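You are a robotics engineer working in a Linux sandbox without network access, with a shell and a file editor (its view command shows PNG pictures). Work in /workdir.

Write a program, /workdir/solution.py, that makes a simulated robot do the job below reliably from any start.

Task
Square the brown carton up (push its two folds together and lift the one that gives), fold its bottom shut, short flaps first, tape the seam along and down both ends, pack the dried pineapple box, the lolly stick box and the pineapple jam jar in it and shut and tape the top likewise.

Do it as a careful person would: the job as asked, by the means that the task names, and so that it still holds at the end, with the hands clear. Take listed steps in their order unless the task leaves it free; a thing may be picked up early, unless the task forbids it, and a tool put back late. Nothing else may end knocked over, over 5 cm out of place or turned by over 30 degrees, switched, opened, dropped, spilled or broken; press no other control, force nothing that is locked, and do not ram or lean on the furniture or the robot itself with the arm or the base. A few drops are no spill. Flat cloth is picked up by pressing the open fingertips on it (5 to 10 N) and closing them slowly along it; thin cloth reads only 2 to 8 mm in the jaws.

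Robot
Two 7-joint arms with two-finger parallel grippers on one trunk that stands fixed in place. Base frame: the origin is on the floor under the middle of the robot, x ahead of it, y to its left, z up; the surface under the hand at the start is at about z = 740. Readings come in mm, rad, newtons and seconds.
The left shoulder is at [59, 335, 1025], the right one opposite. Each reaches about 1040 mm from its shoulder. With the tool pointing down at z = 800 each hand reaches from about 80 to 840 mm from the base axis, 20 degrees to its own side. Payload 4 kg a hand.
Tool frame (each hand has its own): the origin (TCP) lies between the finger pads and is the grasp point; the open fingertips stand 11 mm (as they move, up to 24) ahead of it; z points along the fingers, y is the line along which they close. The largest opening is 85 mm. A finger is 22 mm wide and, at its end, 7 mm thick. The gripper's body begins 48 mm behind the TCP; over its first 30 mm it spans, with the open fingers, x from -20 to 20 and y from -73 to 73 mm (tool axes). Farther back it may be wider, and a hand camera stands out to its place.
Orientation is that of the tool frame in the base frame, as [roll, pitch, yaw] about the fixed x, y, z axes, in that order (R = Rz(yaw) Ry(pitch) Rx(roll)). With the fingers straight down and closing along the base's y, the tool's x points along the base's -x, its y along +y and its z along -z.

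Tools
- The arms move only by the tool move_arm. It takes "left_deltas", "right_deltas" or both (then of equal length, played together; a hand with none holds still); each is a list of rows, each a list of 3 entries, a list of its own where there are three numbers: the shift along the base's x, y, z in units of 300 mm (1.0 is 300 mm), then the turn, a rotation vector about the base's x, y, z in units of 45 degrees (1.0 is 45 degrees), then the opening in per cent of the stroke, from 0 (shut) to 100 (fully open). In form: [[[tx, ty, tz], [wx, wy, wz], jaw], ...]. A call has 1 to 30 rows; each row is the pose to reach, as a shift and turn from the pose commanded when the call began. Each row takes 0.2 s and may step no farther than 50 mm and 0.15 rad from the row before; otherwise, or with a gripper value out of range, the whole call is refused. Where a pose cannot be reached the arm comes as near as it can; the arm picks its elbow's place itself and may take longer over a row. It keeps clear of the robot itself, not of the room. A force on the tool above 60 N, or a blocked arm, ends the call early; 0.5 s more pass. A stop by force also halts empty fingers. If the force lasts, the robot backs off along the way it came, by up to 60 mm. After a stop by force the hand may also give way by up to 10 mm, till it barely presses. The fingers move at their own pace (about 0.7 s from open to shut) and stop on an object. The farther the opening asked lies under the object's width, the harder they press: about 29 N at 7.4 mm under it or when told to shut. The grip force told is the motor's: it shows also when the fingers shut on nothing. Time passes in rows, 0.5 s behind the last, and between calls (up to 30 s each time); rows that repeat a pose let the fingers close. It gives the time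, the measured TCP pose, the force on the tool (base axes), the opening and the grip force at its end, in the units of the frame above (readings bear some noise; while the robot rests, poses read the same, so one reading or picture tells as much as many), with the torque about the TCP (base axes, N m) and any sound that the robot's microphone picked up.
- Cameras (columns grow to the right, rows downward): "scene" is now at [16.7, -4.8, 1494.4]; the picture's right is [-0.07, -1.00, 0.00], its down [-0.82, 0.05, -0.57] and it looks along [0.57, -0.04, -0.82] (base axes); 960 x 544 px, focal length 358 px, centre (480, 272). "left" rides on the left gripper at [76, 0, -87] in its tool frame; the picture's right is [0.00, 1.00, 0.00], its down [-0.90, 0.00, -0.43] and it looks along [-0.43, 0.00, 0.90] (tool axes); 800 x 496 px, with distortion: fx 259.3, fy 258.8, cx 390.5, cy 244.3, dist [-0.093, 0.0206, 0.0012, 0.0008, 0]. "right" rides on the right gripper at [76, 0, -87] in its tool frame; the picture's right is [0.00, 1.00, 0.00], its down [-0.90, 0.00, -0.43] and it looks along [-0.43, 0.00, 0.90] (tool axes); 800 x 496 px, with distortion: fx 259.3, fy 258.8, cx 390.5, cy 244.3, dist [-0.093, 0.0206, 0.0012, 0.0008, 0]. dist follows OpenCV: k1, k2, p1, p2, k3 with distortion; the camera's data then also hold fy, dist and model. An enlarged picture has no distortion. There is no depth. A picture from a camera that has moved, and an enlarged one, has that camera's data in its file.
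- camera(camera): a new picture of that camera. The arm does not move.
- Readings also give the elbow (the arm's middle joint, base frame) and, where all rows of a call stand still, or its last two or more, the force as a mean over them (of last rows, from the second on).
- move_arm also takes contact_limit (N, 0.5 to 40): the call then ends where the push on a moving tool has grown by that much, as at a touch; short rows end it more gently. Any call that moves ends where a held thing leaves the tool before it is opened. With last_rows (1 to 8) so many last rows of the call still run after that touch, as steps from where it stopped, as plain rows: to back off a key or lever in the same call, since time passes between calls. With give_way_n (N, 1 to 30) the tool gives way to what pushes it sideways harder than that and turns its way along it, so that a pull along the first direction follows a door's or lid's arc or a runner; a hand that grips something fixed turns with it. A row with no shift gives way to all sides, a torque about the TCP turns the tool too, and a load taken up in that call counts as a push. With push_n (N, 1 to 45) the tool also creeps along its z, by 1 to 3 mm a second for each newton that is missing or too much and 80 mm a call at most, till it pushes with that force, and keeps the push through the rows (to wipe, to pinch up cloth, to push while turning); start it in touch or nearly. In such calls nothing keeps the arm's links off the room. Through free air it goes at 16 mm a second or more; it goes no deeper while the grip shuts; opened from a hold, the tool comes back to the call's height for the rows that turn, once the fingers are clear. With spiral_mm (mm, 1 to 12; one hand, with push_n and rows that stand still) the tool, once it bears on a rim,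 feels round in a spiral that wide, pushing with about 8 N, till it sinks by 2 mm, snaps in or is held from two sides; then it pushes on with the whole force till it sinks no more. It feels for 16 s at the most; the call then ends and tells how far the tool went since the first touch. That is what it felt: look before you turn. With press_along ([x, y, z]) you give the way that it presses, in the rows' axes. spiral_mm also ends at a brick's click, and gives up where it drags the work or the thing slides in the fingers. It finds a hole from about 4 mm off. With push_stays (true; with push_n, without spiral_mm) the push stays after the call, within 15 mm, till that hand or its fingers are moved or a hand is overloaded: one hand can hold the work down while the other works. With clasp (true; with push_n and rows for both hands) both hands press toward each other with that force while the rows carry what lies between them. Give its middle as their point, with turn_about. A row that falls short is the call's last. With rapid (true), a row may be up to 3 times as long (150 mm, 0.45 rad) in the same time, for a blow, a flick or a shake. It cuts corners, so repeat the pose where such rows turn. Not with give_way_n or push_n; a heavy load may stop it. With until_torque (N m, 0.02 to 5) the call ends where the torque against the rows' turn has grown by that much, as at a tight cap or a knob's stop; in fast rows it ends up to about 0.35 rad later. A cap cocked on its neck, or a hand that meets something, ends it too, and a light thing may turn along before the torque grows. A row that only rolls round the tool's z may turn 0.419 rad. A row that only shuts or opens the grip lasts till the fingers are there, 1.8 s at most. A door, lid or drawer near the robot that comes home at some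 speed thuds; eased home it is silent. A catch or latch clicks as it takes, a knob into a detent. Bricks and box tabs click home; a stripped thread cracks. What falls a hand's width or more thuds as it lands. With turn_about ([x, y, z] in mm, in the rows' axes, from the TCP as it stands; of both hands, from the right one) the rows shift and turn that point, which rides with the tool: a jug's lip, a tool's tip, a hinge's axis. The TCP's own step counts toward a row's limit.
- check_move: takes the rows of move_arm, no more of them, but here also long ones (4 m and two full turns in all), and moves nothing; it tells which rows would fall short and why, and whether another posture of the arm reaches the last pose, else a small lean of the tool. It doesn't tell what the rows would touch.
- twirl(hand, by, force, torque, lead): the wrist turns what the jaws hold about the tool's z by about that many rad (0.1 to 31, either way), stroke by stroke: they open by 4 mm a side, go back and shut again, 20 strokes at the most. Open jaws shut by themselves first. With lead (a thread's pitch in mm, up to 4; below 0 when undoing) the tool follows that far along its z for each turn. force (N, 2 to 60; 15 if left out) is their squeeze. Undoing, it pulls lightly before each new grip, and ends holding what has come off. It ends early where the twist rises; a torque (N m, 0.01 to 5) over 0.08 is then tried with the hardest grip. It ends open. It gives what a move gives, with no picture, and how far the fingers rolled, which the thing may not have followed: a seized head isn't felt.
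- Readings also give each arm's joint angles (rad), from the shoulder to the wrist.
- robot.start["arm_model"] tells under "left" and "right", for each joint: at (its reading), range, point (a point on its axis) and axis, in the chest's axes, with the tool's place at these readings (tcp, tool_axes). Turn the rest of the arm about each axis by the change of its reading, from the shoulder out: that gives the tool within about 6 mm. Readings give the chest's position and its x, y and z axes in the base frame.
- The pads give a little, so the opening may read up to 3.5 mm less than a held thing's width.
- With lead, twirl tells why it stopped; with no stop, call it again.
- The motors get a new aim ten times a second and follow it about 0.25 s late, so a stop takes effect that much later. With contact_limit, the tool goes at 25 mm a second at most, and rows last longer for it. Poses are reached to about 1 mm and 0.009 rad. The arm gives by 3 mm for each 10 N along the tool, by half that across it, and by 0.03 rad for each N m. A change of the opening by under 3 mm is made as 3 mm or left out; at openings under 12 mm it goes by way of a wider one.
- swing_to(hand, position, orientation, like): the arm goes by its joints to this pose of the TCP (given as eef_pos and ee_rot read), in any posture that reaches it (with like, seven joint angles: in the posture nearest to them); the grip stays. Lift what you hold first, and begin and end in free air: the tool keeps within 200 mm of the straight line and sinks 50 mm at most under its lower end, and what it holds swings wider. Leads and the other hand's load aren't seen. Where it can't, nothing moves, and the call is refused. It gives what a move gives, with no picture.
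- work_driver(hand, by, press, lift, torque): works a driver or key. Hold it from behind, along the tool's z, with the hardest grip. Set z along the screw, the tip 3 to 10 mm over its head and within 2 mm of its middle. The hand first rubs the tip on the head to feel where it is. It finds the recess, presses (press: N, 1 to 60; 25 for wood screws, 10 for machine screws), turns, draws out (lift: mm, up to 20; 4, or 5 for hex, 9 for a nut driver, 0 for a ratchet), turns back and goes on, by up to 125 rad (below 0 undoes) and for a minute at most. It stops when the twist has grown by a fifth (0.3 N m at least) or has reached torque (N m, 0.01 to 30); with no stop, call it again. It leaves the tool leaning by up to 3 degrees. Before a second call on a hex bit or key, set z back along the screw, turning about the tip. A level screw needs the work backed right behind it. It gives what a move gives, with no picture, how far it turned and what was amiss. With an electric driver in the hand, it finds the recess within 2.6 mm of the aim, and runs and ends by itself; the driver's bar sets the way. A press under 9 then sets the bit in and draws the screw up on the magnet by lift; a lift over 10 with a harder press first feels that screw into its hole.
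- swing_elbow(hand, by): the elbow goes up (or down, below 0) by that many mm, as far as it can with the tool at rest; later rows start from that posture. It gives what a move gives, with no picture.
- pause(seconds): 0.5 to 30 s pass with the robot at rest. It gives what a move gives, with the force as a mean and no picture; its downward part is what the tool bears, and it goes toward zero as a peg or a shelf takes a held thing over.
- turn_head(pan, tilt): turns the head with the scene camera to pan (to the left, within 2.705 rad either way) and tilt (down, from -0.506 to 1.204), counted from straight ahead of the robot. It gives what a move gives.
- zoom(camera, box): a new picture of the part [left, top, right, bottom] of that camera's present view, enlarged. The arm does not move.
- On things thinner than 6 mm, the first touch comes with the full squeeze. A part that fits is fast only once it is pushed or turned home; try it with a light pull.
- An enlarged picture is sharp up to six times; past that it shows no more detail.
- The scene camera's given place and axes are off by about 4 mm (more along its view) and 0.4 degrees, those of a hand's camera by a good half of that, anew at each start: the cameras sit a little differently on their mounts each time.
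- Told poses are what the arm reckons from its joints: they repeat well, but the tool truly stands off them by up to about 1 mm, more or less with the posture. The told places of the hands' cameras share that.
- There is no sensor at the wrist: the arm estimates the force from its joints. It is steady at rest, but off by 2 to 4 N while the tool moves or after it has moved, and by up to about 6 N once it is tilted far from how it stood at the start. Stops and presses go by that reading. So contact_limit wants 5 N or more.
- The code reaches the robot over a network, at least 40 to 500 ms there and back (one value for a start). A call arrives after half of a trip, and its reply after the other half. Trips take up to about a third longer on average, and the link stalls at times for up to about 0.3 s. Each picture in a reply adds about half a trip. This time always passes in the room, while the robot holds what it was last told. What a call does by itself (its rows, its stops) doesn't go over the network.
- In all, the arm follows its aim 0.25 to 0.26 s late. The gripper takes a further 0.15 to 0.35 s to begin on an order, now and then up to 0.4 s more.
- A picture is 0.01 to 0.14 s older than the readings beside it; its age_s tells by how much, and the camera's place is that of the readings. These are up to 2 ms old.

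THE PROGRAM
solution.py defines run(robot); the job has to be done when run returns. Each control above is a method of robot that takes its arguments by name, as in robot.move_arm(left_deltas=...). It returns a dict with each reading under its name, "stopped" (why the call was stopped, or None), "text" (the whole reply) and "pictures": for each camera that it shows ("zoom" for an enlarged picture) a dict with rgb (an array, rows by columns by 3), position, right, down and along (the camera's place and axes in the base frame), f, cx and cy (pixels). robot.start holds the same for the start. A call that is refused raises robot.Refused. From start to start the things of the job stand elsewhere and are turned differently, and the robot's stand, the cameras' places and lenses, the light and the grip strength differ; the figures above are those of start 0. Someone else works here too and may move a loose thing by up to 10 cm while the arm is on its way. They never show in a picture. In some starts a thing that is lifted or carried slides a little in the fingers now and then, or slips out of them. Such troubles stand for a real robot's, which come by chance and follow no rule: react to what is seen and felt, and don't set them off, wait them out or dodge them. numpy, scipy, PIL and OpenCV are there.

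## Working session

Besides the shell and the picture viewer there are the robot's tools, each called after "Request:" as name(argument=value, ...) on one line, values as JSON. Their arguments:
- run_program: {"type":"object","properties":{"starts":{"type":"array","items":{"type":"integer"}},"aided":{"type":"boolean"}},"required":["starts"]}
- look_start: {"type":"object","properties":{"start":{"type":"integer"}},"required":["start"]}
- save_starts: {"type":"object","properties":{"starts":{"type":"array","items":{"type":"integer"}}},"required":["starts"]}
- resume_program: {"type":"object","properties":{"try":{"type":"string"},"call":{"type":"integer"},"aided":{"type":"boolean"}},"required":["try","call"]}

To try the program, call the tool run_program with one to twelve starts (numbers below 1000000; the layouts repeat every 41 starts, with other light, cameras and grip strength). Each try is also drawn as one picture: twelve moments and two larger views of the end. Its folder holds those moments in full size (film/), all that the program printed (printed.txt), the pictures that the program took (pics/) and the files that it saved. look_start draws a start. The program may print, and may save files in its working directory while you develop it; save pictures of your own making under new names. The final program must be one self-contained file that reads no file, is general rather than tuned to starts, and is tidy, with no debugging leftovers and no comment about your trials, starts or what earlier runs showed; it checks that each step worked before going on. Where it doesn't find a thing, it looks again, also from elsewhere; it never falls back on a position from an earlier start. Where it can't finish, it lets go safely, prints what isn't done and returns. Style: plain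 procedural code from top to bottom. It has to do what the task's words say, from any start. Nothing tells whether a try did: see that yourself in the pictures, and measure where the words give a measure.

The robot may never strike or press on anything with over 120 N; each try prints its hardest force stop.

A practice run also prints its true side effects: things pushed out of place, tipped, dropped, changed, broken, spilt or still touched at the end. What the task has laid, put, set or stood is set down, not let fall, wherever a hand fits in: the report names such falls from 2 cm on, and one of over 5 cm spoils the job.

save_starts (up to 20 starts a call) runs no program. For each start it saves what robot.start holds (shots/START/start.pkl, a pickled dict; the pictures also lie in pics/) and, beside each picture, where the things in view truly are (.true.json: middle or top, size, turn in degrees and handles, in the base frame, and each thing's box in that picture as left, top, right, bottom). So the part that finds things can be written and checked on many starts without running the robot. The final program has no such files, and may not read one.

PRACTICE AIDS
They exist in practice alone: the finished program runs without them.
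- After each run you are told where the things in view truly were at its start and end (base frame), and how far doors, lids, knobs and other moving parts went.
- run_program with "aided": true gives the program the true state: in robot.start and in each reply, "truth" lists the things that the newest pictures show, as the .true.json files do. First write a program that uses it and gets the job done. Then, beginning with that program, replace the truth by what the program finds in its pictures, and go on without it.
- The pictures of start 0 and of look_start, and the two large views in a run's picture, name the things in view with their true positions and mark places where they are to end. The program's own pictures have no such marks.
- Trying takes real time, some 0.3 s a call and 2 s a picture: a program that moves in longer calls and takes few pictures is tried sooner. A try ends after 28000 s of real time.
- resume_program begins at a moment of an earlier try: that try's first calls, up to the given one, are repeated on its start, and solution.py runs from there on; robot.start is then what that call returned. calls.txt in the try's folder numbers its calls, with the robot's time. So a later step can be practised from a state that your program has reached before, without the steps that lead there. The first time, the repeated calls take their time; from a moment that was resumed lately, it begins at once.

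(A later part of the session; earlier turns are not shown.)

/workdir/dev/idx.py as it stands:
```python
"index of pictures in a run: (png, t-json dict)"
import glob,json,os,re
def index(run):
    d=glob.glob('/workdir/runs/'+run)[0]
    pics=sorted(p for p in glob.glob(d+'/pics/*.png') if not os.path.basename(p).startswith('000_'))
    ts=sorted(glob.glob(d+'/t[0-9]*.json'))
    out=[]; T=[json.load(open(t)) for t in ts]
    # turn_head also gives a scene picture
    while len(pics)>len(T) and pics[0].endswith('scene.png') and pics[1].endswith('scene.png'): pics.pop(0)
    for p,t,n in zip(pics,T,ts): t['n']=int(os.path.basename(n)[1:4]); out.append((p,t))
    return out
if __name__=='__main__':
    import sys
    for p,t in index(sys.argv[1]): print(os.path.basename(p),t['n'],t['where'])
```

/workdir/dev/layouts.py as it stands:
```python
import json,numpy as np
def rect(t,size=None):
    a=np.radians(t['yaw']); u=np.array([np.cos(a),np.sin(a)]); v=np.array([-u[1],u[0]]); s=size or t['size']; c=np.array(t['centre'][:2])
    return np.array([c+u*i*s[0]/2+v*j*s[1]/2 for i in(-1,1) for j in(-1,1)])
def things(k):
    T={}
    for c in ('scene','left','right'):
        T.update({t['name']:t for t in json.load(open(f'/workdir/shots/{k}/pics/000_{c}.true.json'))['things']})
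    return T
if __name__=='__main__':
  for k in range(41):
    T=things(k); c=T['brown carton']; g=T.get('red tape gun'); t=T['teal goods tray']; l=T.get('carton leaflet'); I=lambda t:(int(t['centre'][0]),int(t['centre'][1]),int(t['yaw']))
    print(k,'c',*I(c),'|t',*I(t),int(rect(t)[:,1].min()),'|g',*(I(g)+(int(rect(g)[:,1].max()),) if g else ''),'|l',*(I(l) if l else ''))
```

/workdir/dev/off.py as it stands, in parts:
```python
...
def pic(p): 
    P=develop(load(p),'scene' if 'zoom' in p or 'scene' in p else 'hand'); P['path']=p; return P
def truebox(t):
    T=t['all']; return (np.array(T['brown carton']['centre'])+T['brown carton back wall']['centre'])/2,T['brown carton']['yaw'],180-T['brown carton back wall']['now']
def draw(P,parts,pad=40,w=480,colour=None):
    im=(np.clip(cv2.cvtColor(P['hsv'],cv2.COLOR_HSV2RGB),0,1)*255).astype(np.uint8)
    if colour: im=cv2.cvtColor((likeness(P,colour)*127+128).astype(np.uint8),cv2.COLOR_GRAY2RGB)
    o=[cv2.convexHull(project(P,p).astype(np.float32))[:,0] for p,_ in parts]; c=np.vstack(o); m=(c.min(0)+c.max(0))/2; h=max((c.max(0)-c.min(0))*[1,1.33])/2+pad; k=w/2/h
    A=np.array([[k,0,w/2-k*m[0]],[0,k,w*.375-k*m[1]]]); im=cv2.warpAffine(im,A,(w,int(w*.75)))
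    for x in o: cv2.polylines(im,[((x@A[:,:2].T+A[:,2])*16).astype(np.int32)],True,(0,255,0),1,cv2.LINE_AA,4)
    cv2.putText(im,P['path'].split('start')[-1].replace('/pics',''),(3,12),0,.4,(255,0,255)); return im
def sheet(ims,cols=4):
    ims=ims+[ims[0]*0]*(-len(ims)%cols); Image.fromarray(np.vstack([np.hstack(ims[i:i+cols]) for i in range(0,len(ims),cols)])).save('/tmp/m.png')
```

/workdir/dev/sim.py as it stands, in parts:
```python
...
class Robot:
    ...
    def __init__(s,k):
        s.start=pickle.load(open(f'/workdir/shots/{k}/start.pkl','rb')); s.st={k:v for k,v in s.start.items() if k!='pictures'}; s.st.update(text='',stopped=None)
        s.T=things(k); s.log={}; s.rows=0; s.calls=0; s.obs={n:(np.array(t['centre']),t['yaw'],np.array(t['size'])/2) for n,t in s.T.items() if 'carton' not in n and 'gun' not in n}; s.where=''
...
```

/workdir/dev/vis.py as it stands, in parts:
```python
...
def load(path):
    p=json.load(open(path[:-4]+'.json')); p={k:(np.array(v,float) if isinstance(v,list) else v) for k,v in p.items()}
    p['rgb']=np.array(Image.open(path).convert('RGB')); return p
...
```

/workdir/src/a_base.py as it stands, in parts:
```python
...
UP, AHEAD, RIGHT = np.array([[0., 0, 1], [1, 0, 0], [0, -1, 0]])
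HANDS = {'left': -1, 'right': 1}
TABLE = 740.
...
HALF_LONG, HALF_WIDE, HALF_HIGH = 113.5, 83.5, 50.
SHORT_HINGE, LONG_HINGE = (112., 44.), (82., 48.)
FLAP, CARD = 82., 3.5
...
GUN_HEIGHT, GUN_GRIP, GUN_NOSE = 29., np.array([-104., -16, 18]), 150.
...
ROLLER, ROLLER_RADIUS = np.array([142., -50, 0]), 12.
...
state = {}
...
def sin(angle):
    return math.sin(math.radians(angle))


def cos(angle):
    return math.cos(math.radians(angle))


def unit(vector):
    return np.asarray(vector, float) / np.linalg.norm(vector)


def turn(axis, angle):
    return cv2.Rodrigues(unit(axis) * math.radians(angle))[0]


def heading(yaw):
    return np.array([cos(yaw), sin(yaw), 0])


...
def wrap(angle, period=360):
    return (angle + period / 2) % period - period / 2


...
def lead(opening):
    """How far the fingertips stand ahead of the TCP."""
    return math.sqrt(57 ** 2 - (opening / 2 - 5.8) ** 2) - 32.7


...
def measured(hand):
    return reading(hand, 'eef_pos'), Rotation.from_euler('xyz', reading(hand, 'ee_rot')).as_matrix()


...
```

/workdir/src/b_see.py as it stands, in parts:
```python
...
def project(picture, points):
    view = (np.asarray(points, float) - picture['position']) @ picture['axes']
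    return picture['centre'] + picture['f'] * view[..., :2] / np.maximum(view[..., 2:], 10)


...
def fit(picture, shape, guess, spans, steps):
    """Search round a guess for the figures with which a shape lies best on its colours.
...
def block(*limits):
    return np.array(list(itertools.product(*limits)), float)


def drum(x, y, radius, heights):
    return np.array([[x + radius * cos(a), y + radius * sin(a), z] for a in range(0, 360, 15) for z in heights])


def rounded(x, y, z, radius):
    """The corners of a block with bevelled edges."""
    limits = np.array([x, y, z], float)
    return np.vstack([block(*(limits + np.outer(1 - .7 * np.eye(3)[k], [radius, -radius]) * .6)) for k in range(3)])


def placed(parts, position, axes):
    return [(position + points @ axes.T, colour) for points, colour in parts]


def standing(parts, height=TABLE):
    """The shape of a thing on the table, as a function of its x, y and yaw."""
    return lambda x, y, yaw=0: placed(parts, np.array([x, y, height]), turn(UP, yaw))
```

```bash
cd /workdir && cat >> src/b_see.py <<'EOF'


def tube(x, y, yaw, angle):
    """The carton with all flaps open, lying on a long wall with its short walls raised by an angle."""
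    rise, out = 160 * np.array([cos(angle), sin(angle)]), CARD * np.array([-sin(angle), cos(angle)])
    left, right = np.array([-110, CARD]) - [rise[0] / 2, 0], np.array([110, CARD]) - [rise[0] / 2, 0]
    long = [left - [0, CARD], right - [0, CARD], left + rise + [0, CARD], right + rise + [0, CARD]]
    short = [left + out, left + rise + out, right - out, right + rise - out]
    points = [[a, side * end, z] for walls, end in ((long, 128), (short, 124)) for a, z in walls for side in (-1, 1)]
    return standing([(np.array(points), 'card')])(x, y, yaw)


def carton_shape(roll, shut, flaps):
    """The squared carton, rolled about its length, with so many ends shut and the last one's flaps at an angle."""
    points = []
    for end, side in enumerate((-1, 1)):
        angle = 0 if shut <= end else flaps if shut == end + 1 else 90
        tip = LONG_HINGE[0] - 80 * sin(angle), side * (LONG_HINGE[1] + 80 * cos(angle))
        points += [block((-110, 110), (-HALF_WIDE, HALF_WIDE), [side * HALF_HIGH]),
                   block((-110, 110), (-tip[0] - 1.5, tip[0] + 1.5), [tip[1]]),
                   block((-HALF_LONG, HALF_LONG), (-80, 80), [side * (45 if angle else 124)])]
    return standing([(np.vstack(points) @ turn(AHEAD, -90 - roll).T, 'card')], height_at(roll, shut))


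def height_at(roll, shut):
    """The height of the carton's middle when it is rolled about its length and touches the table."""
    ends = [HALF_HIGH if shut > end else LONG_HINGE[1] + FLAP - 1 for end in (0, 1)]
    return TABLE + HALF_WIDE * abs(cos(roll)) + max(ends[1] * sin(roll), -ends[0] * sin(roll))


HANDLE, ROLL, HUB = rounded((-153, -22), (-27, -5), (-19, 19), 6), drum(38, 9, 53, (-24, 24)), drum(38, 9, 36, [25])
EOF
cat > /tmp/d.py <<'EOF'
exec(open('/workdir/dev/off.py').read())
ims=[]
for s in map(int,sys.argv[1:]):
    print('--',s)
    for p,t in index(f'051_start{s}'):
        w=(t['where']+[''])[0]; T=t['all']
        if 'find_flat' in w or 'calibrate' in w:
            c,y,a=truebox(t); P=pic(p); t0=time.time(); f,q,_=fit(P,lambda x,y,w:tube(x,y,w,2),(c[0]+10,c[1]-10,y+5),(0,0,0),(20,20,8))
            print(p[-13:-4],'flat',f-[c[0],c[1],y],round(a,1),round(q,2),round(time.time()-t0,1)); ims.append(draw(P,tube(*f,2)))
        elif 'find_carton' in w:
            c,y,a=truebox(t); k=t['carton']; P=pic(p); t0=time.time(); y=k['yaw']+wrap(y-k['yaw'],180)
            fl=T['brown carton front top flap' if k['shut']==2 else 'brown carton front bottom flap']['now']
            sh=tube if k['roll']==0 else carton_shape(k['roll'],k['shut'],fl); n=4 if k['roll']==0 else 3
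            f,q,_=fit(P,sh,(c[0]+10,c[1]-10,y+5,85)[:n],(0,0,0,0)[:n],(20,20,8,8)[:n])
            print(p[-13:-4],k['roll'],k['shut'],round(fl),round(y),f-[c[0],c[1],y,a][:n],round(q,2),round(time.time()-t0,1)); ims.append(draw(P,sh(*f)))
sheet([ims[i] for i in (1,2,3,4,5,7,8,11,12,15,20,22)])
EOF
python3 /tmp/d.py 2 17
```

```text
-- 2
/014_zoom flat [ 1.5 -8.7  0.8] 2.0 0.97 0.1
/022_zoom flat [ 1.3 -7.4  0.7] 2.0 0.97 0.0
/025_left flat [ 3.4 -3.9  0.8] 2.0 0.98 0.1
026_right flat [-0.7 -1.3  0.5] 2.0 0.94 0.1
/048_zoom 0 0 0 -90 [ 1.6 -6.7  0.3  1.9] 0.97 0.1
/067_zoom 90 0 0 -90 [ 1.  -5.8  0.2] 0.94 0.1
/068_zoom 90 0 0 -90 [ 1.3 -6.2  0.4] 0.94 0.1
/111_zoom 90 1 53 -88 [-0.3 -5.5 -0.3] 0.89 0.0
/139_zoom 90 1 90 -88 [ 0.9 -7.2 -0.9] 0.94 0.0
/150_zoom 90 1 90 1 [-0.2 -6.3 -1.2] 0.96 0.0
/175_zoom 90 1 90 89 [-1.4 -6.3  0.4] 0.95 0.0
/201_zoom 90 1 90 -91 [ 0.3 -7.5  0.1] 0.94 0.0
/218_zoom 180 1 90 -89 [ 0.2 -5.3  0.8] 0.93 0.0
/219_zoom 180 1 90 -89 [-0.3 -4.9  0.4] 0.93 0.0
/231_zoom 270 1 90 -90 [ 0.6 -6.2  0.7] 0.96 0.0
/232_zoom 270 1 90 -90 [ 0.7 -6.5  0.6] 0.96 0.0
/241_zoom 270 1 90 -90 [ 0.3 -6.4  0.6] 0.96 0.0
/250_zoom 270 1 90 -90 [ 0.3 -6.5  0.6] 0.95 0.0
/258_zoom 270 1 90 -90 [ 0.4 -6.4  0.6] 0.95 0.0
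/266_zoom 270 1 90 -90 [ 0.4 -7.   0.6] 0.87 0.0
/274_zoom 270 1 90 -90 [ 0.4 -6.9  0.6] 0.87 0.0
/285_zoom 270 1 90 -90 [ 0.4 -6.8  0.6] 0.85 0.0
/323_zoom 270 2 53 -90 [-0.2 -6.  -0.3] 0.89 0.0
/350_zoom 270 2 90 -90 [-0.1 -7.4  1. ] 0.96 0.0
/360_zoom 270 2 90 -2 [ 0.1 -5.9  0.4] 0.95 0.0
/387_zoom 270 2 90 90 [-0.5 -6.9  1. ] 0.95 0.0
-- 17
/026_zoom flat [7.7 0.5 0.1] 2.0 0.99 0.0
/034_zoom flat [8.4 0.5 0.6] 2.0 0.99 0.0
/037_left flat [ 0.3 -2.6  0.4] 2.0 0.98 0.1
038_right flat [1.1 2.4 0.3] 2.0 0.98 0.1
/060_zoom 0 0 0 -90 [ 8.8 -0.1  1.  -0.2] 0.98 0.1
/078_zoom 90 0 0 -89 [11.6 -0.4 -0.6] 0.98 0.0
/079_zoom 90 0 0 -89 [11.6 -0.4 -0.6] 0.98 0.0
/116_zoom 90 1 53 -88 [ 8.5  1.8 -0.4] 0.89 0.0
/143_zoom 90 1 90 -88 [9.2 0.5 0. ] 0.98 0.0
/155_zoom 90 1 90 0 [7.7 0.8 0.5] 0.99 0.0
/179_zoom 90 1 90 90 [ 8.8  0.8 -1.3] 0.98 0.0
/205_zoom 90 1 90 -90 [ 9.4  0.7 -1. ] 0.98 0.0
/220_zoom 180 1 90 -89 [ 7.8  1.1 -0.2] 0.97 0.0
/221_zoom 180 1 90 -89 [ 7.7  1.1 -0.1] 0.97 0.0
/234_zoom 270 1 90 -90 [9.4 0.  0.7] 0.98 0.0
/235_zoom 270 1 90 -90 [ 9.4 -0.1  0.3] 0.98 0.0
/243_zoom 270 1 90 -90 [9.7 0.7 0.3] 0.98 0.0
/252_zoom 270 1 90 -90 [ 9.3 -0.   0.4] 0.98 0.0
/260_zoom 270 1 90 -90 [ 9.6 -0.   0.3] 0.98 0.0
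/268_zoom 270 1 90 -90 [ 9.5 -0.3  0.4] 0.89 0.0
/277_zoom 270 1 90 -90 [ 9.2 -0.4  0.7] 0.89 0.0
/288_zoom 270 1 90 -90 [ 9.5 -0.1  0.3] 0.89 0.0
/321_zoom 270 2 53 -90 [8.6 1.4 0.1] 0.91 0.0
/346_zoom 270 2 90 -90 [7.9 0.8 0.7] 0.99 0.0
/356_zoom 270 2 90 -2 [7.4 1.  0.7] 0.98 0.0
/380_zoom 270 2 90 90 [8.9 1.1 0.8] 0.99 0.0
```

View /tmp/m.png

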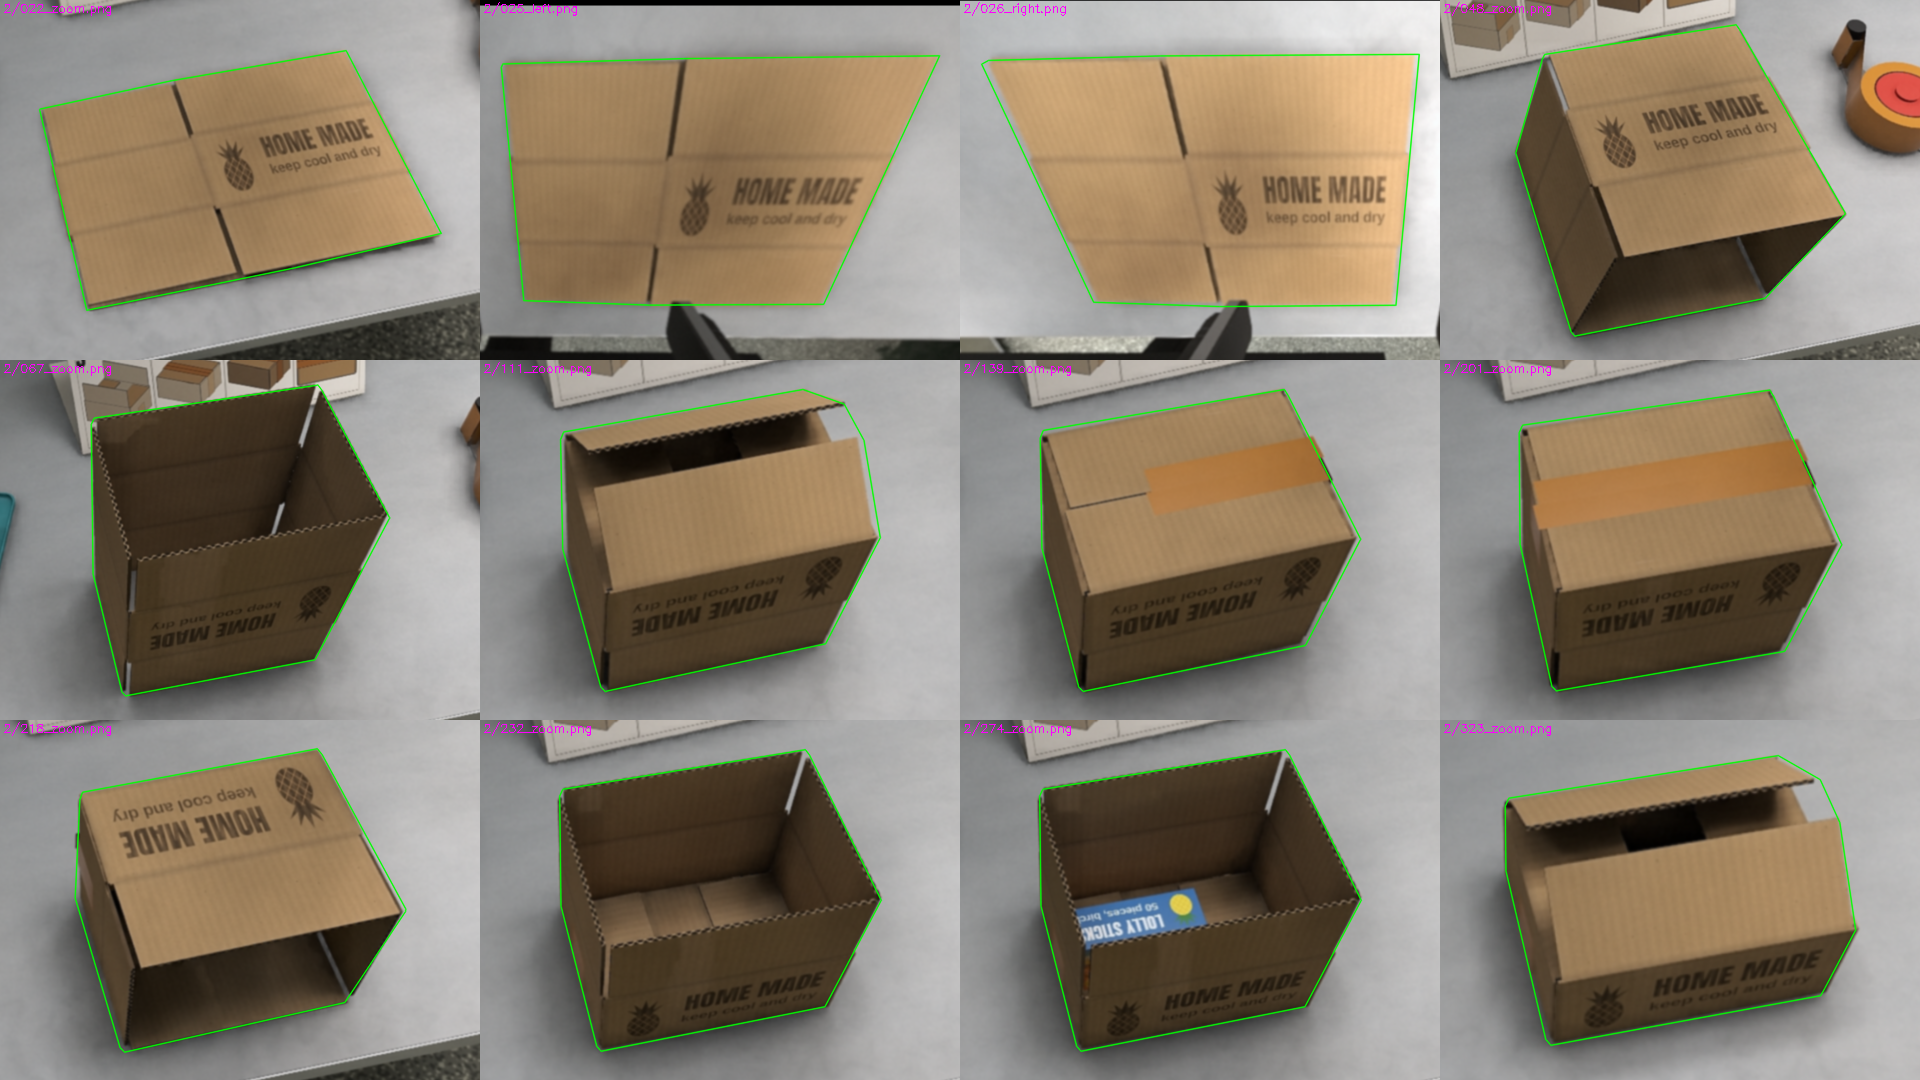

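```bash
cd /workdir && cat > /tmp/e.py <<'EOF'
exec(open('/workdir/dev/off.py').read())
R={}
for s in (2,17,26,30,35,36):
    for p,t in index(f'051_start{s}'):
        w=(t['where']+[''])[0]; T=t['all']
        if 'find_flat' in w or 'calibrate' in w:
            c,y,a=truebox(t); P=pic(p); base=tube(0,0,0,2)[0][0]-[0,0,TABLE]
            sh=lambda x,y,w,a,b:standing([(base+np.sign(base)*[a,b,0],'card')])(x,y,w)
            f,q,_=fit(P,sh,(c[0],c[1],y,0,0),[0]*5,(5,5,2,3,3)); R.setdefault(w[:9],[]).append(f[3:])
            if 'calib' in w: print(s,p[-9:-4],f-[c[0],c[1],y,0,0])
        elif 'find_carton' in w and t['carton']['roll']:
            c,y,a=truebox(t); k=t['carton']; P=pic(p); y=k['yaw']+wrap(y-k['yaw'],180)
            fl=T['brown carton front top flap' if k['shut']==2 else 'brown carton front bottom flap']['now']
            base=carton_shape(k['roll'],k['shut'],fl)(0,0,0)[0][0]-[0,0,TABLE]
            sh=lambda x,y,w,a,b:standing([(base+np.sign(base)*[a,b,0],'card')])(x,y,w)
            f,q,_=fit(P,sh,(c[0],c[1],y,0,0),[0]*5,(5,5,2,3,3)); R.setdefault((k['roll'],k['shut'],round(fl/10)),[]).append(f[3:])
for k,v in R.items(): print(k,len(v),np.mean(v,0),np.std(v,0))
EOF
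python3 /tmp/e.py
cat > /tmp/f.py <<'EOF'
exec(open('/workdir/dev/off.py').read())
GUN=[(HANDLE,'red'),(ROLL,None),(HUB,'red')]
ims=[]
for s in (2,17,26,30,35,36):
    o=[]
    for p,t in index(f'051_start{s}'):
        w=(t['where']+[''])[0]; T=t['all']; g=T['red tape gun']
        if 'spot_gun' in w or (('look_from' in w or 'see_tail' in w) and 'right' in p):
            P=pic(p); sh=standing(GUN,TABLE+GUN_HEIGHT); c=[*g['centre'][:2],g['yaw']]
            f,q,_=fit(P,sh,np.add(c,[8,-8,5]),[0]*3,(15,15,10)); o.append(f"{p[-7:-6]}{f-c}{q:.2f}"); 
            if len(o) in(2,3): ims.append(draw(P,sh(*f),20,320))
    print(s,*o[:9])
sheet(ims,6)
EOF
python3 /tmp/f.py
```

```text
2 _left [ 3.2 -4.6  0.7 -1.9  0.3]
2 right [ 0.4 -2.2  0.4 -5.  -1.2]
17 _left [-0.1 -3.   0.3 -2.3  0.7]
17 right [ 0.3  2.7  0.3 -2.5  0.8]
26 _left [ 1.6  2.9  0.5 -1.7  1.5]
26 right [ 4.2 -2.7  0.4 -2.1  0.3]
30 _left [-0.9 -1.4  0.3 -2.   1.2]
30 right [-4.8  1.4 -0.  -2.7  1. ]
35 _left [-1.  -3.1 -0.  -0.2  1.7]
35 right [-1.6 -3.8 -0.  -3.   0.6]
36 _left [ 3.4  0.4 -0.4 -0.8  1.4]
36 right [-1.5  1.5 -0.5 -2.8  0.6]
find_flat 12 [-2.6 -0. ] [1.1 1.1]
calibrate 12 [-2.2  0.7] [1.1 0.7]
(90, 0, 0) 12 [-1.5  3.3] [1.1 7.2]
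(90, 1, 5) 5 [-4. -1.] [1.  1.1]
(90, 1, 9) 20 [-1.5 -1.5] [1.6 1.1]
(180, 1, 9) 10 [-2.9 -1.1] [1.2 0.9]
(270, 1, 9) 38 [-0.3 -1. ] [0.9 1.3]
(270, 2, 5) 4 [-0.6 -1.8] [0.8 0.8]
(270, 2, 9) 12 [ 0.1 -1.6] [0.9 0.9]
2 o[  3.1 -12.2   0.8]0.97 o[  3.3 -11.5   0.8]0.97 g[-0.4 -1.9  0.2]0.97 g[-3.7 -1.1  0.5]0.91 o[  3.3 -11.1   0.7]0.98 g[-1.1 -0.9  0.3]0.98 g[-0.4  0.2  0.8]0.46 o[  2.5 -10.7   0.5]0.98 g[-1.1 -1.5  1.8]0.75
17 o[ 9.7 -3.   1. ]0.99 o[ 9.7 -3.1  1. ]0.99 g[0.1 2.2 1.1]0.99 o[ 9.4 -4.3  0.5]0.99 g[-0.7  1.4  2.7]0.85 g[-1.9  1.6  0.6]0.94 o[ 8.8 -4.6  0.3]0.99 g[-0.3  2.1  0. ]0.98 g[-2.2  1.5  0.9]0.78
26 o[-1.9  3.9  1.3]0.95 o[-1.   4.1  1.3]0.95 g[ 2.1 -4.5  2.2]0.86 g[ 1.  -3.   0.7]0.99 o[0.1 3.  0.9]0.95 g[ 2.4 -3.2  0.4]0.99 g[ 0.1 -2.8  0.8]0.99 o[0.  3.4 1.1]0.96 g[ 2.2 -3.   1.7]0.70
30 o[-2.3 -0.7  0.3]0.96 o[-2.4 -0.7  0.4]0.96 g[-5.6  2.4 -0.2]0.99 g[-7.3  3.2  0.5]0.99 o[-1.7 -0.8  0.5]0.96 g[-6.   2.8  0.1]0.99 g[-6.6  2.9  1.2]0.99
35 o[3.2 1.9 0.5]0.97 o[3.5 1.8 0.6]0.97 g[-2.4 -3.4  0.6]0.99 o[2.4 2.6 0.3]0.97 g[-1.8 -3.4  3.3]0.75
36 o[1.  5.1 0. ]0.97 o[0.9 5.1 0.1]0.97 g[-2.8  0.9  0.3]0.98 g[-4.   0.7  0.8]0.96 o[0.6 5.6 0.8]0.98 g[-3.2  1.6  0.5]0.99 g[-3.4  1.1  0.9]0.96 o[1.4 5.9 0.6]0.98 g[-2.1  1.2  2.5]0.85
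```

View /tmp/m.png

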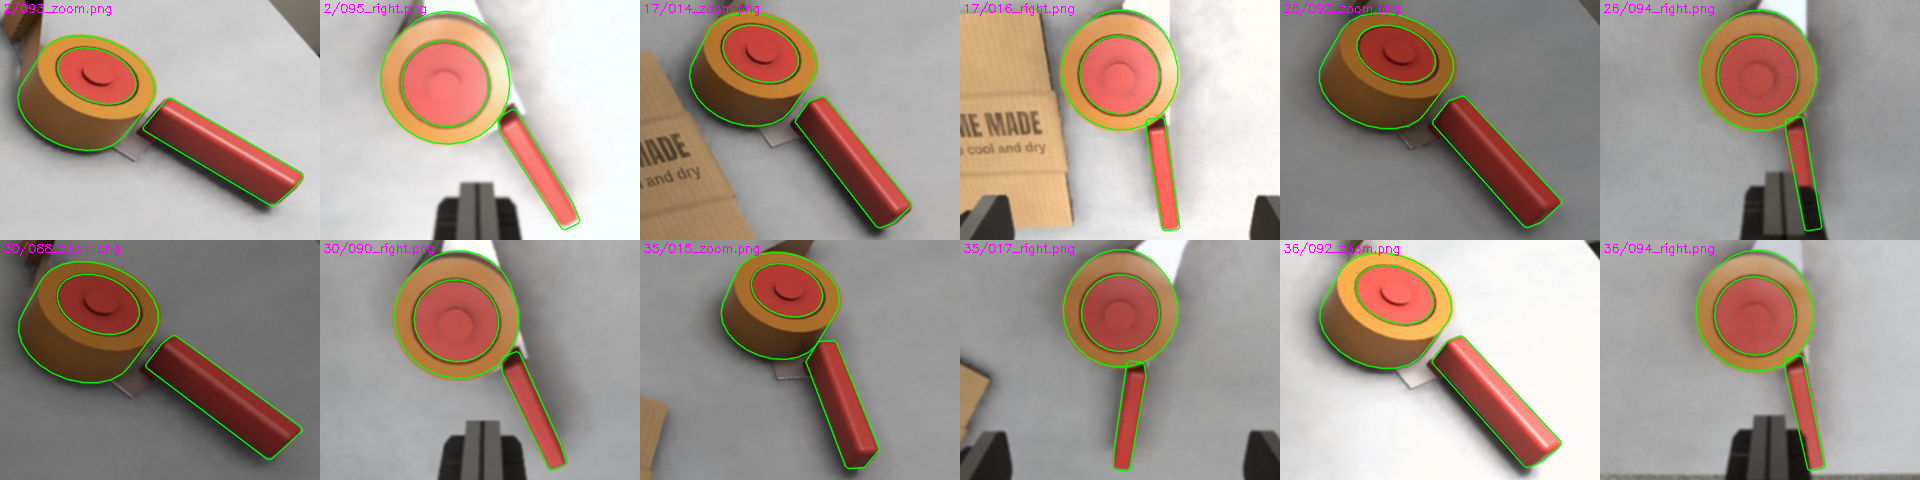

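```bash
cd /workdir && cat > /tmp/g.py <<'EOF'
exec(open('/workdir/dev/off.py').read())
ims=[]
for s in (2,30,35):
    for p,t in index(f'051_start{s}'):
        w=(t['where']+[''])[0]
        if 'calibrate' in w:
            h=p.split('_')[-1][:-4]; state['reply']=t['reply']; pos,ax=measured(h); P=pic(p); o=t['reply'][h+'_opening']/2
            print(h,(P['position']-pos)@ax,o*2)
            for k in (-1,1):
                parts=placed([(block((-11,11),(k*o,k*(o+7)),(-26,lead(85))),'x')],pos,ax); ims.append(draw(P,parts,45,320))
sheet(ims,6)
EOF
python3 /tmp/g.py
```

```text
left [ 76.2   0.8 -87.3] 85.3
right [ 75.   -0.1 -87.5] 85.3
left [ 74.2   0.2 -86.4] 84.8
right [ 75.9   0.3 -87.9] 85.2
left [ 74.4  -0.2 -87. ] 85.1
right [ 75.3   0.4 -87.7] 85.1
```

View /tmp/m.png

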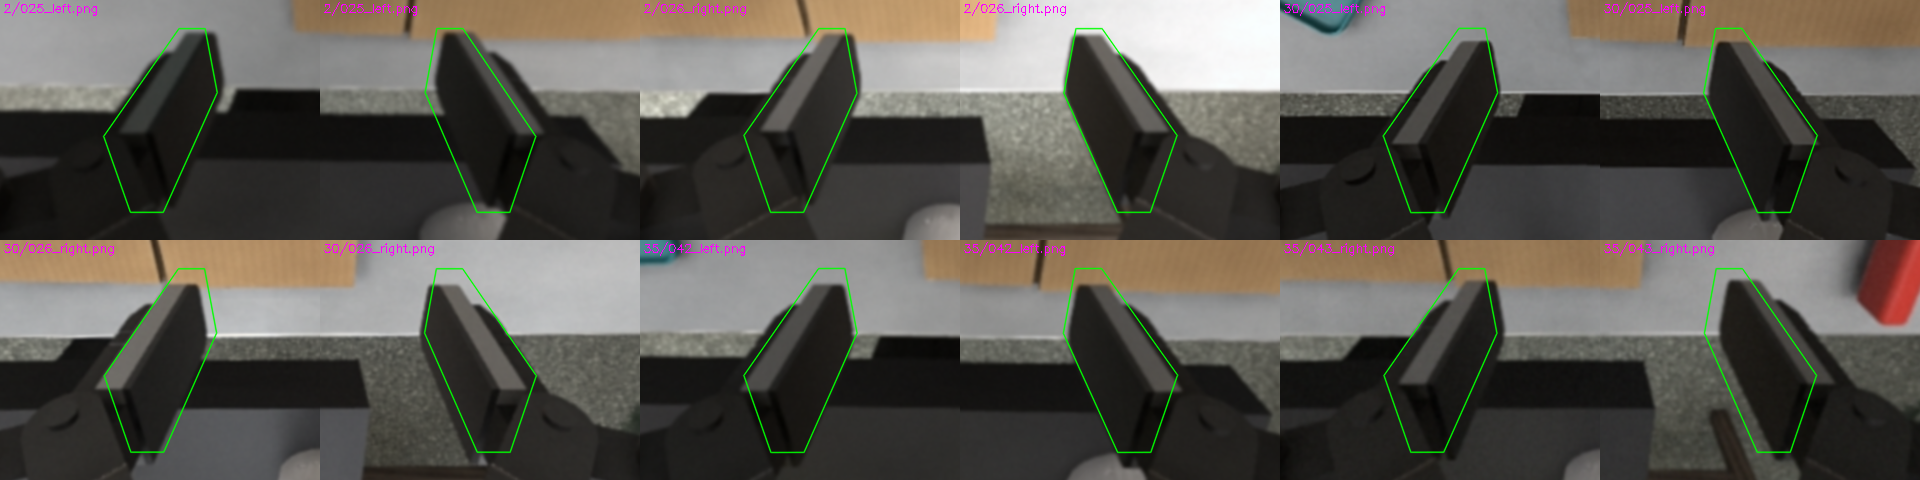

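```bash
cd /workdir && python3 - <<'EOF'
s=open('src/b_see.py').read()
s=s.replace("points = [[a, side * end, z] for walls, end in ((long, 128), (short, 124)) for a, z in walls for side in (-1, 1)]",
"points = [[a - math.copysign(2, a), side * end, z] for walls, end in ((long, 128), (short, 124))\n              for a, z in walls for side in (-1, 1)]")
s=s.replace("""block((-110, 110), (-HALF_WIDE, HALF_WIDE), [side * HALF_HIGH]),
                   block((-110, 110), (-tip[0] - 1.5, tip[0] + 1.5), [tip[1]]),
                   block((-HALF_LONG, HALF_LONG), (-80, 80), [side * (45 if angle else 124)])]""",
"""block((-108, 108), (-83, 83), [side * 49]), block((-108, 108), (-tip[0], tip[0]), [tip[1]]),
                   block((-113, 113), (-78, 78), [side * (45 if angle else 124)])]""")
open('src/b_see.py','w').write(s)
EOF
cat > /tmp/h.py <<'EOF'
exec(open('/workdir/dev/off.py').read())
from layouts import things; import pickle
def mount(P,pos,ax,o,tip=9.5):
    rgb=np.sqrt(cv2.GaussianBlur(cv2.cvtColor(P['hsv'],cv2.COLOR_HSV2RGB),(0,0),1).clip(0))
    chain=np.array([[11,o+5.5,tip],[11,o,tip],[-11,o,tip],[-11,o,tip-12]])
    t=np.linspace(.15,.85,8)[:,None]
    pts=np.vstack([a+(b-a)*t for k in(-1,1) for a,b in zip(chain[:-1]*[1,k,1],chain[1:]*[1,k,1])])
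    nor=[]
    for k in(-1,1):
        c=project(P,pos+(chain*[1,k,1])@ax.T); d=np.diff(c,axis=0); d/=np.linalg.norm(d,axis=1,keepdims=True); nor.append(np.repeat(d[:,::-1]*[-1,1]*k,8,0))
    nor=np.vstack(nor)
    sh=np.mgrid[-8:8.1:.5,-8:8.1:.5,-8:8.1:1].reshape(3,-1).T@P['axes'].T
    uv=project(P,pos+pts@ax.T-sh[:,None]).astype(np.float32)
    g=lambda u:cv2.remap(rgb,u.astype(np.float32),None,cv2.INTER_LINEAR)
    d=(g(uv+nor*2)-g(uv-nor*2)).mean(2); sc=np.sqrt(d.clip(0)).mean(1); i=sc.argmax()
    return sh[i],sc[i]
E=[]
for s in (2,17,26,30,35,36):
    for p,t in index(f'051_start{s}'):
        if 'calibrate' in (t['where']+[''])[0]:
            h=p.split('_')[-1][:-4]; state['reply']=t['reply']; pos,ax=measured(h); P=pic(p); c,y,a=truebox(t); E.append((P,pos,ax,[c[0],c[1],y]))
for k in range(44):
    T=things(k); state['reply']=pickle.load(open(f'/workdir/shots/{k}/start.pkl','rb')); y=T['brown carton']['yaw']; c=T['brown carton']['centre']+80*heading(y)
    for h in HANDS:
        P=pic(f'/workdir/shots/{k}/pics/000_{h}.png'); uv=project(P,tube(c[0],c[1],y,2)[0][0])
        if (uv[:,0].min()>0)&(uv[:,0].max()<1600)&(np.sort(uv[:,1])[3]>0): E.append((P,*measured(h),[c[0],c[1],y]))
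R=[]
for P,pos,ax,c in E:
    f,q,_=fit(P,lambda x,y,w:tube(x,y,w,2),c,(0,0,0),(8,8,4)); sh,sc=mount(P,pos,ax,42.5); P['position']=P['position']+sh
    f2,q,_=fit(P,lambda x,y,w:tube(x,y,w,2),c,(0,0,0),(8,8,4)); R.append(np.r_[(f-c)[:2],(f2-c)[:2],sh@P['axes'],sc*10,q*10])
R=np.array(R); print(R[:12]); R=R[R[:,-1]>8]; print(len(R),R.mean(0),R.std(0),np.median(abs(R-np.median(R,0)),0)*1.48)
EOF
python3 /tmp/h.py
```

```text
[[ 3.5 -4.7  4.1 -2.4 -2.5  0.  -1.   3.2  9.9]
 [-0.7 -2.6  1.9 -1.4 -0.5 -1.  -3.   3.8  9.8]
 [ 0.2 -3.   2.2 -1.6 -1.5 -1.5 -1.   3.7  9.9]
 [ 1.1  2.7  2.8  0.1  2.  -2.  -0.   4.2  9.8]
 [ 2.8  2.9  4.2  0.7  2.5 -1.5 -0.   3.4  9.9]
 [ 4.5 -2.7  3.2  0.8 -3.5  1.   1.   3.2  9.9]
 [ 0.2 -1.5  4.3 -1.1 -1.  -3.  -3.   3.3 10. ]
 [-4.1  1.8 -0.5 -0.6  2.  -3.5 -1.   3.4  9.8]
 [ 0.2 -2.8  3.5 -1.8 -0.5 -3.5 -0.   3.1  9.9]
 [-1.1 -3.7  1.  -1.2 -3.5 -2.5 -0.   3.4  9.8]
 [ 4.6  0.8  4.3 -1.5  2.5 -0.5  1.   3.4  9.9]
 [-0.8  1.7  2.2  0.1  1.5 -3.  -1.   3.6  9.9]]
54 [-0.6 -1.1 -0.7 -0.9  0.1 -1.2  0.1  3.8  9.9] [2.5 2.6 2.3 1.6 1.7 1.5 2.3 0.3 0. ] [2.3 2.4 1.9 1.4 2.2 1.5 1.5 0.2 0. ]
```

```bash
cd /workdir && cat > /tmp/i.py <<'EOF'
exec(open('/workdir/dev/off.py').read())
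GUN=[(ROLL,'orange'),(HUB,'red'),(HANDLE,'red')]
def hang(b,u,w): return np.array([u,-16,w]), np.array([[cos(b),0,sin(b)],[0,-1,0],[sin(b),0,-cos(b)]])
ims=[]; E=[]
for s in (2,17,26,30,36):
    o=[]
    for p,t in index(f'051_start{s}'):
        if 'measure_hang' in (t['where']+[''])[0]:
            state['reply']=t['reply']; pos,R=measured('right'); g=t['all']['red tape gun']; c=np.array(g['centre']); v=-R[:,1]
            d=unit(c-np.array(g['handles'][0])); w=unit(np.cross(d,v)); u=turn(w,-10.)@d; G=np.column_stack([u,np.cross(w,u),w]); off=G.T@(pos-c); b=math.degrees(math.atan2(u@R[:,2],u@R[:,0]))
            def sh(*f):
                o,r=hang(*f); A=R@r.T; return placed(GUN,pos-A@o,A)
            P=pic(p); t0=time.time(); f,q,_=fit(P,sh,(100,-122,0),(30,12,10),(6,12,10))
            o_,r_=hang(*f); A=R@r_.T; e=G.T@(pos+A@(ROLLER-o_)-(c+G@ROLLER))
            o.append(f"{b:.0f}{f-[b,off[0],off[2]]}{e[[0,2]]}{q:.2f}")
            if len(o) in(1,2): ims.append(draw(P,sh(*f),20,380))
    print(s,round(time.time()-t0,1),*o[:6])
sheet(ims,5)
EOF
python3 /tmp/i.py
```

```text
2 0.2 105[ 0.4 -3.2 -0.4][ 3.5 -1.4]0.91 115[ 0.5  0.1 -2.2][-0.  -0.3]0.79 115[-1.6 -0.1  1. ][-0.2  6.4]0.78 110[ 0.3 -4.  -1. ][ 4.1 -0.4]0.89 111[ 0.  -0.5 -1.9][0.3 1.8]0.88 104[ 0.3 -3.5 -0.2][ 3.5 -1.3]0.92
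17 0.2 108[ 0.8  2.9 -2.7][-2.8 -0.9]0.86 108[-1.9 14.6  2.9][-15.1   5.7]0.63 108[ 0.9  2.9 -2.4][-2.7 -1.7]0.84 108[-2.1 15.1  2.1][-15.3   7. ]0.62 109[ 0.9  2.1 -1.6][-1.7 -2.6]0.85 109[ 1.   5.6 -3.9][-5.4 -0.5]0.81
26 0.2 107[ 0.1  0.8 -3.1][-0.9  2.8]0.81 111[-1.  -3.1 -1.6][3.  6.2]0.83 111[-0.3  2.2 -3.8][-2.3  5.1]0.77 105[ 0.9  2.  -5.2][-2.   1.2]0.79 113[-0.7 -6.3 -1.5][6.1 4.8]0.83 114[-0.8 -1.1 -2.6][0.7 6.5]0.72
30 0.2 108[ 1.9  4.1 -1.1][-4.1 -7.8]0.80 109[ 1.6  6.  -2.1][-6.  -5.2]0.74 108[ 2.4  5.2 -2. ][-4.8 -8.8]0.80 109[ 1.8  4.1 -1.7][-4.3 -6.4]0.78
36 0.2 105[ 1.3  3.5 -1.2][-3.5 -4.7]0.86 115[ 0.1 -2.1  1.7][ 2.2 -2. ]0.84 114[-0.1  8.5 -0.1][-8.1  0.5]0.67 104[ 1.6  3.2 -1.8][-3.5 -5.7]0.85 114[ 0.3 -1.1  0.7][ 1.1 -2.2]0.82 114[-0.1 -0.6 -0.4][0.7 0.9]0.78
```

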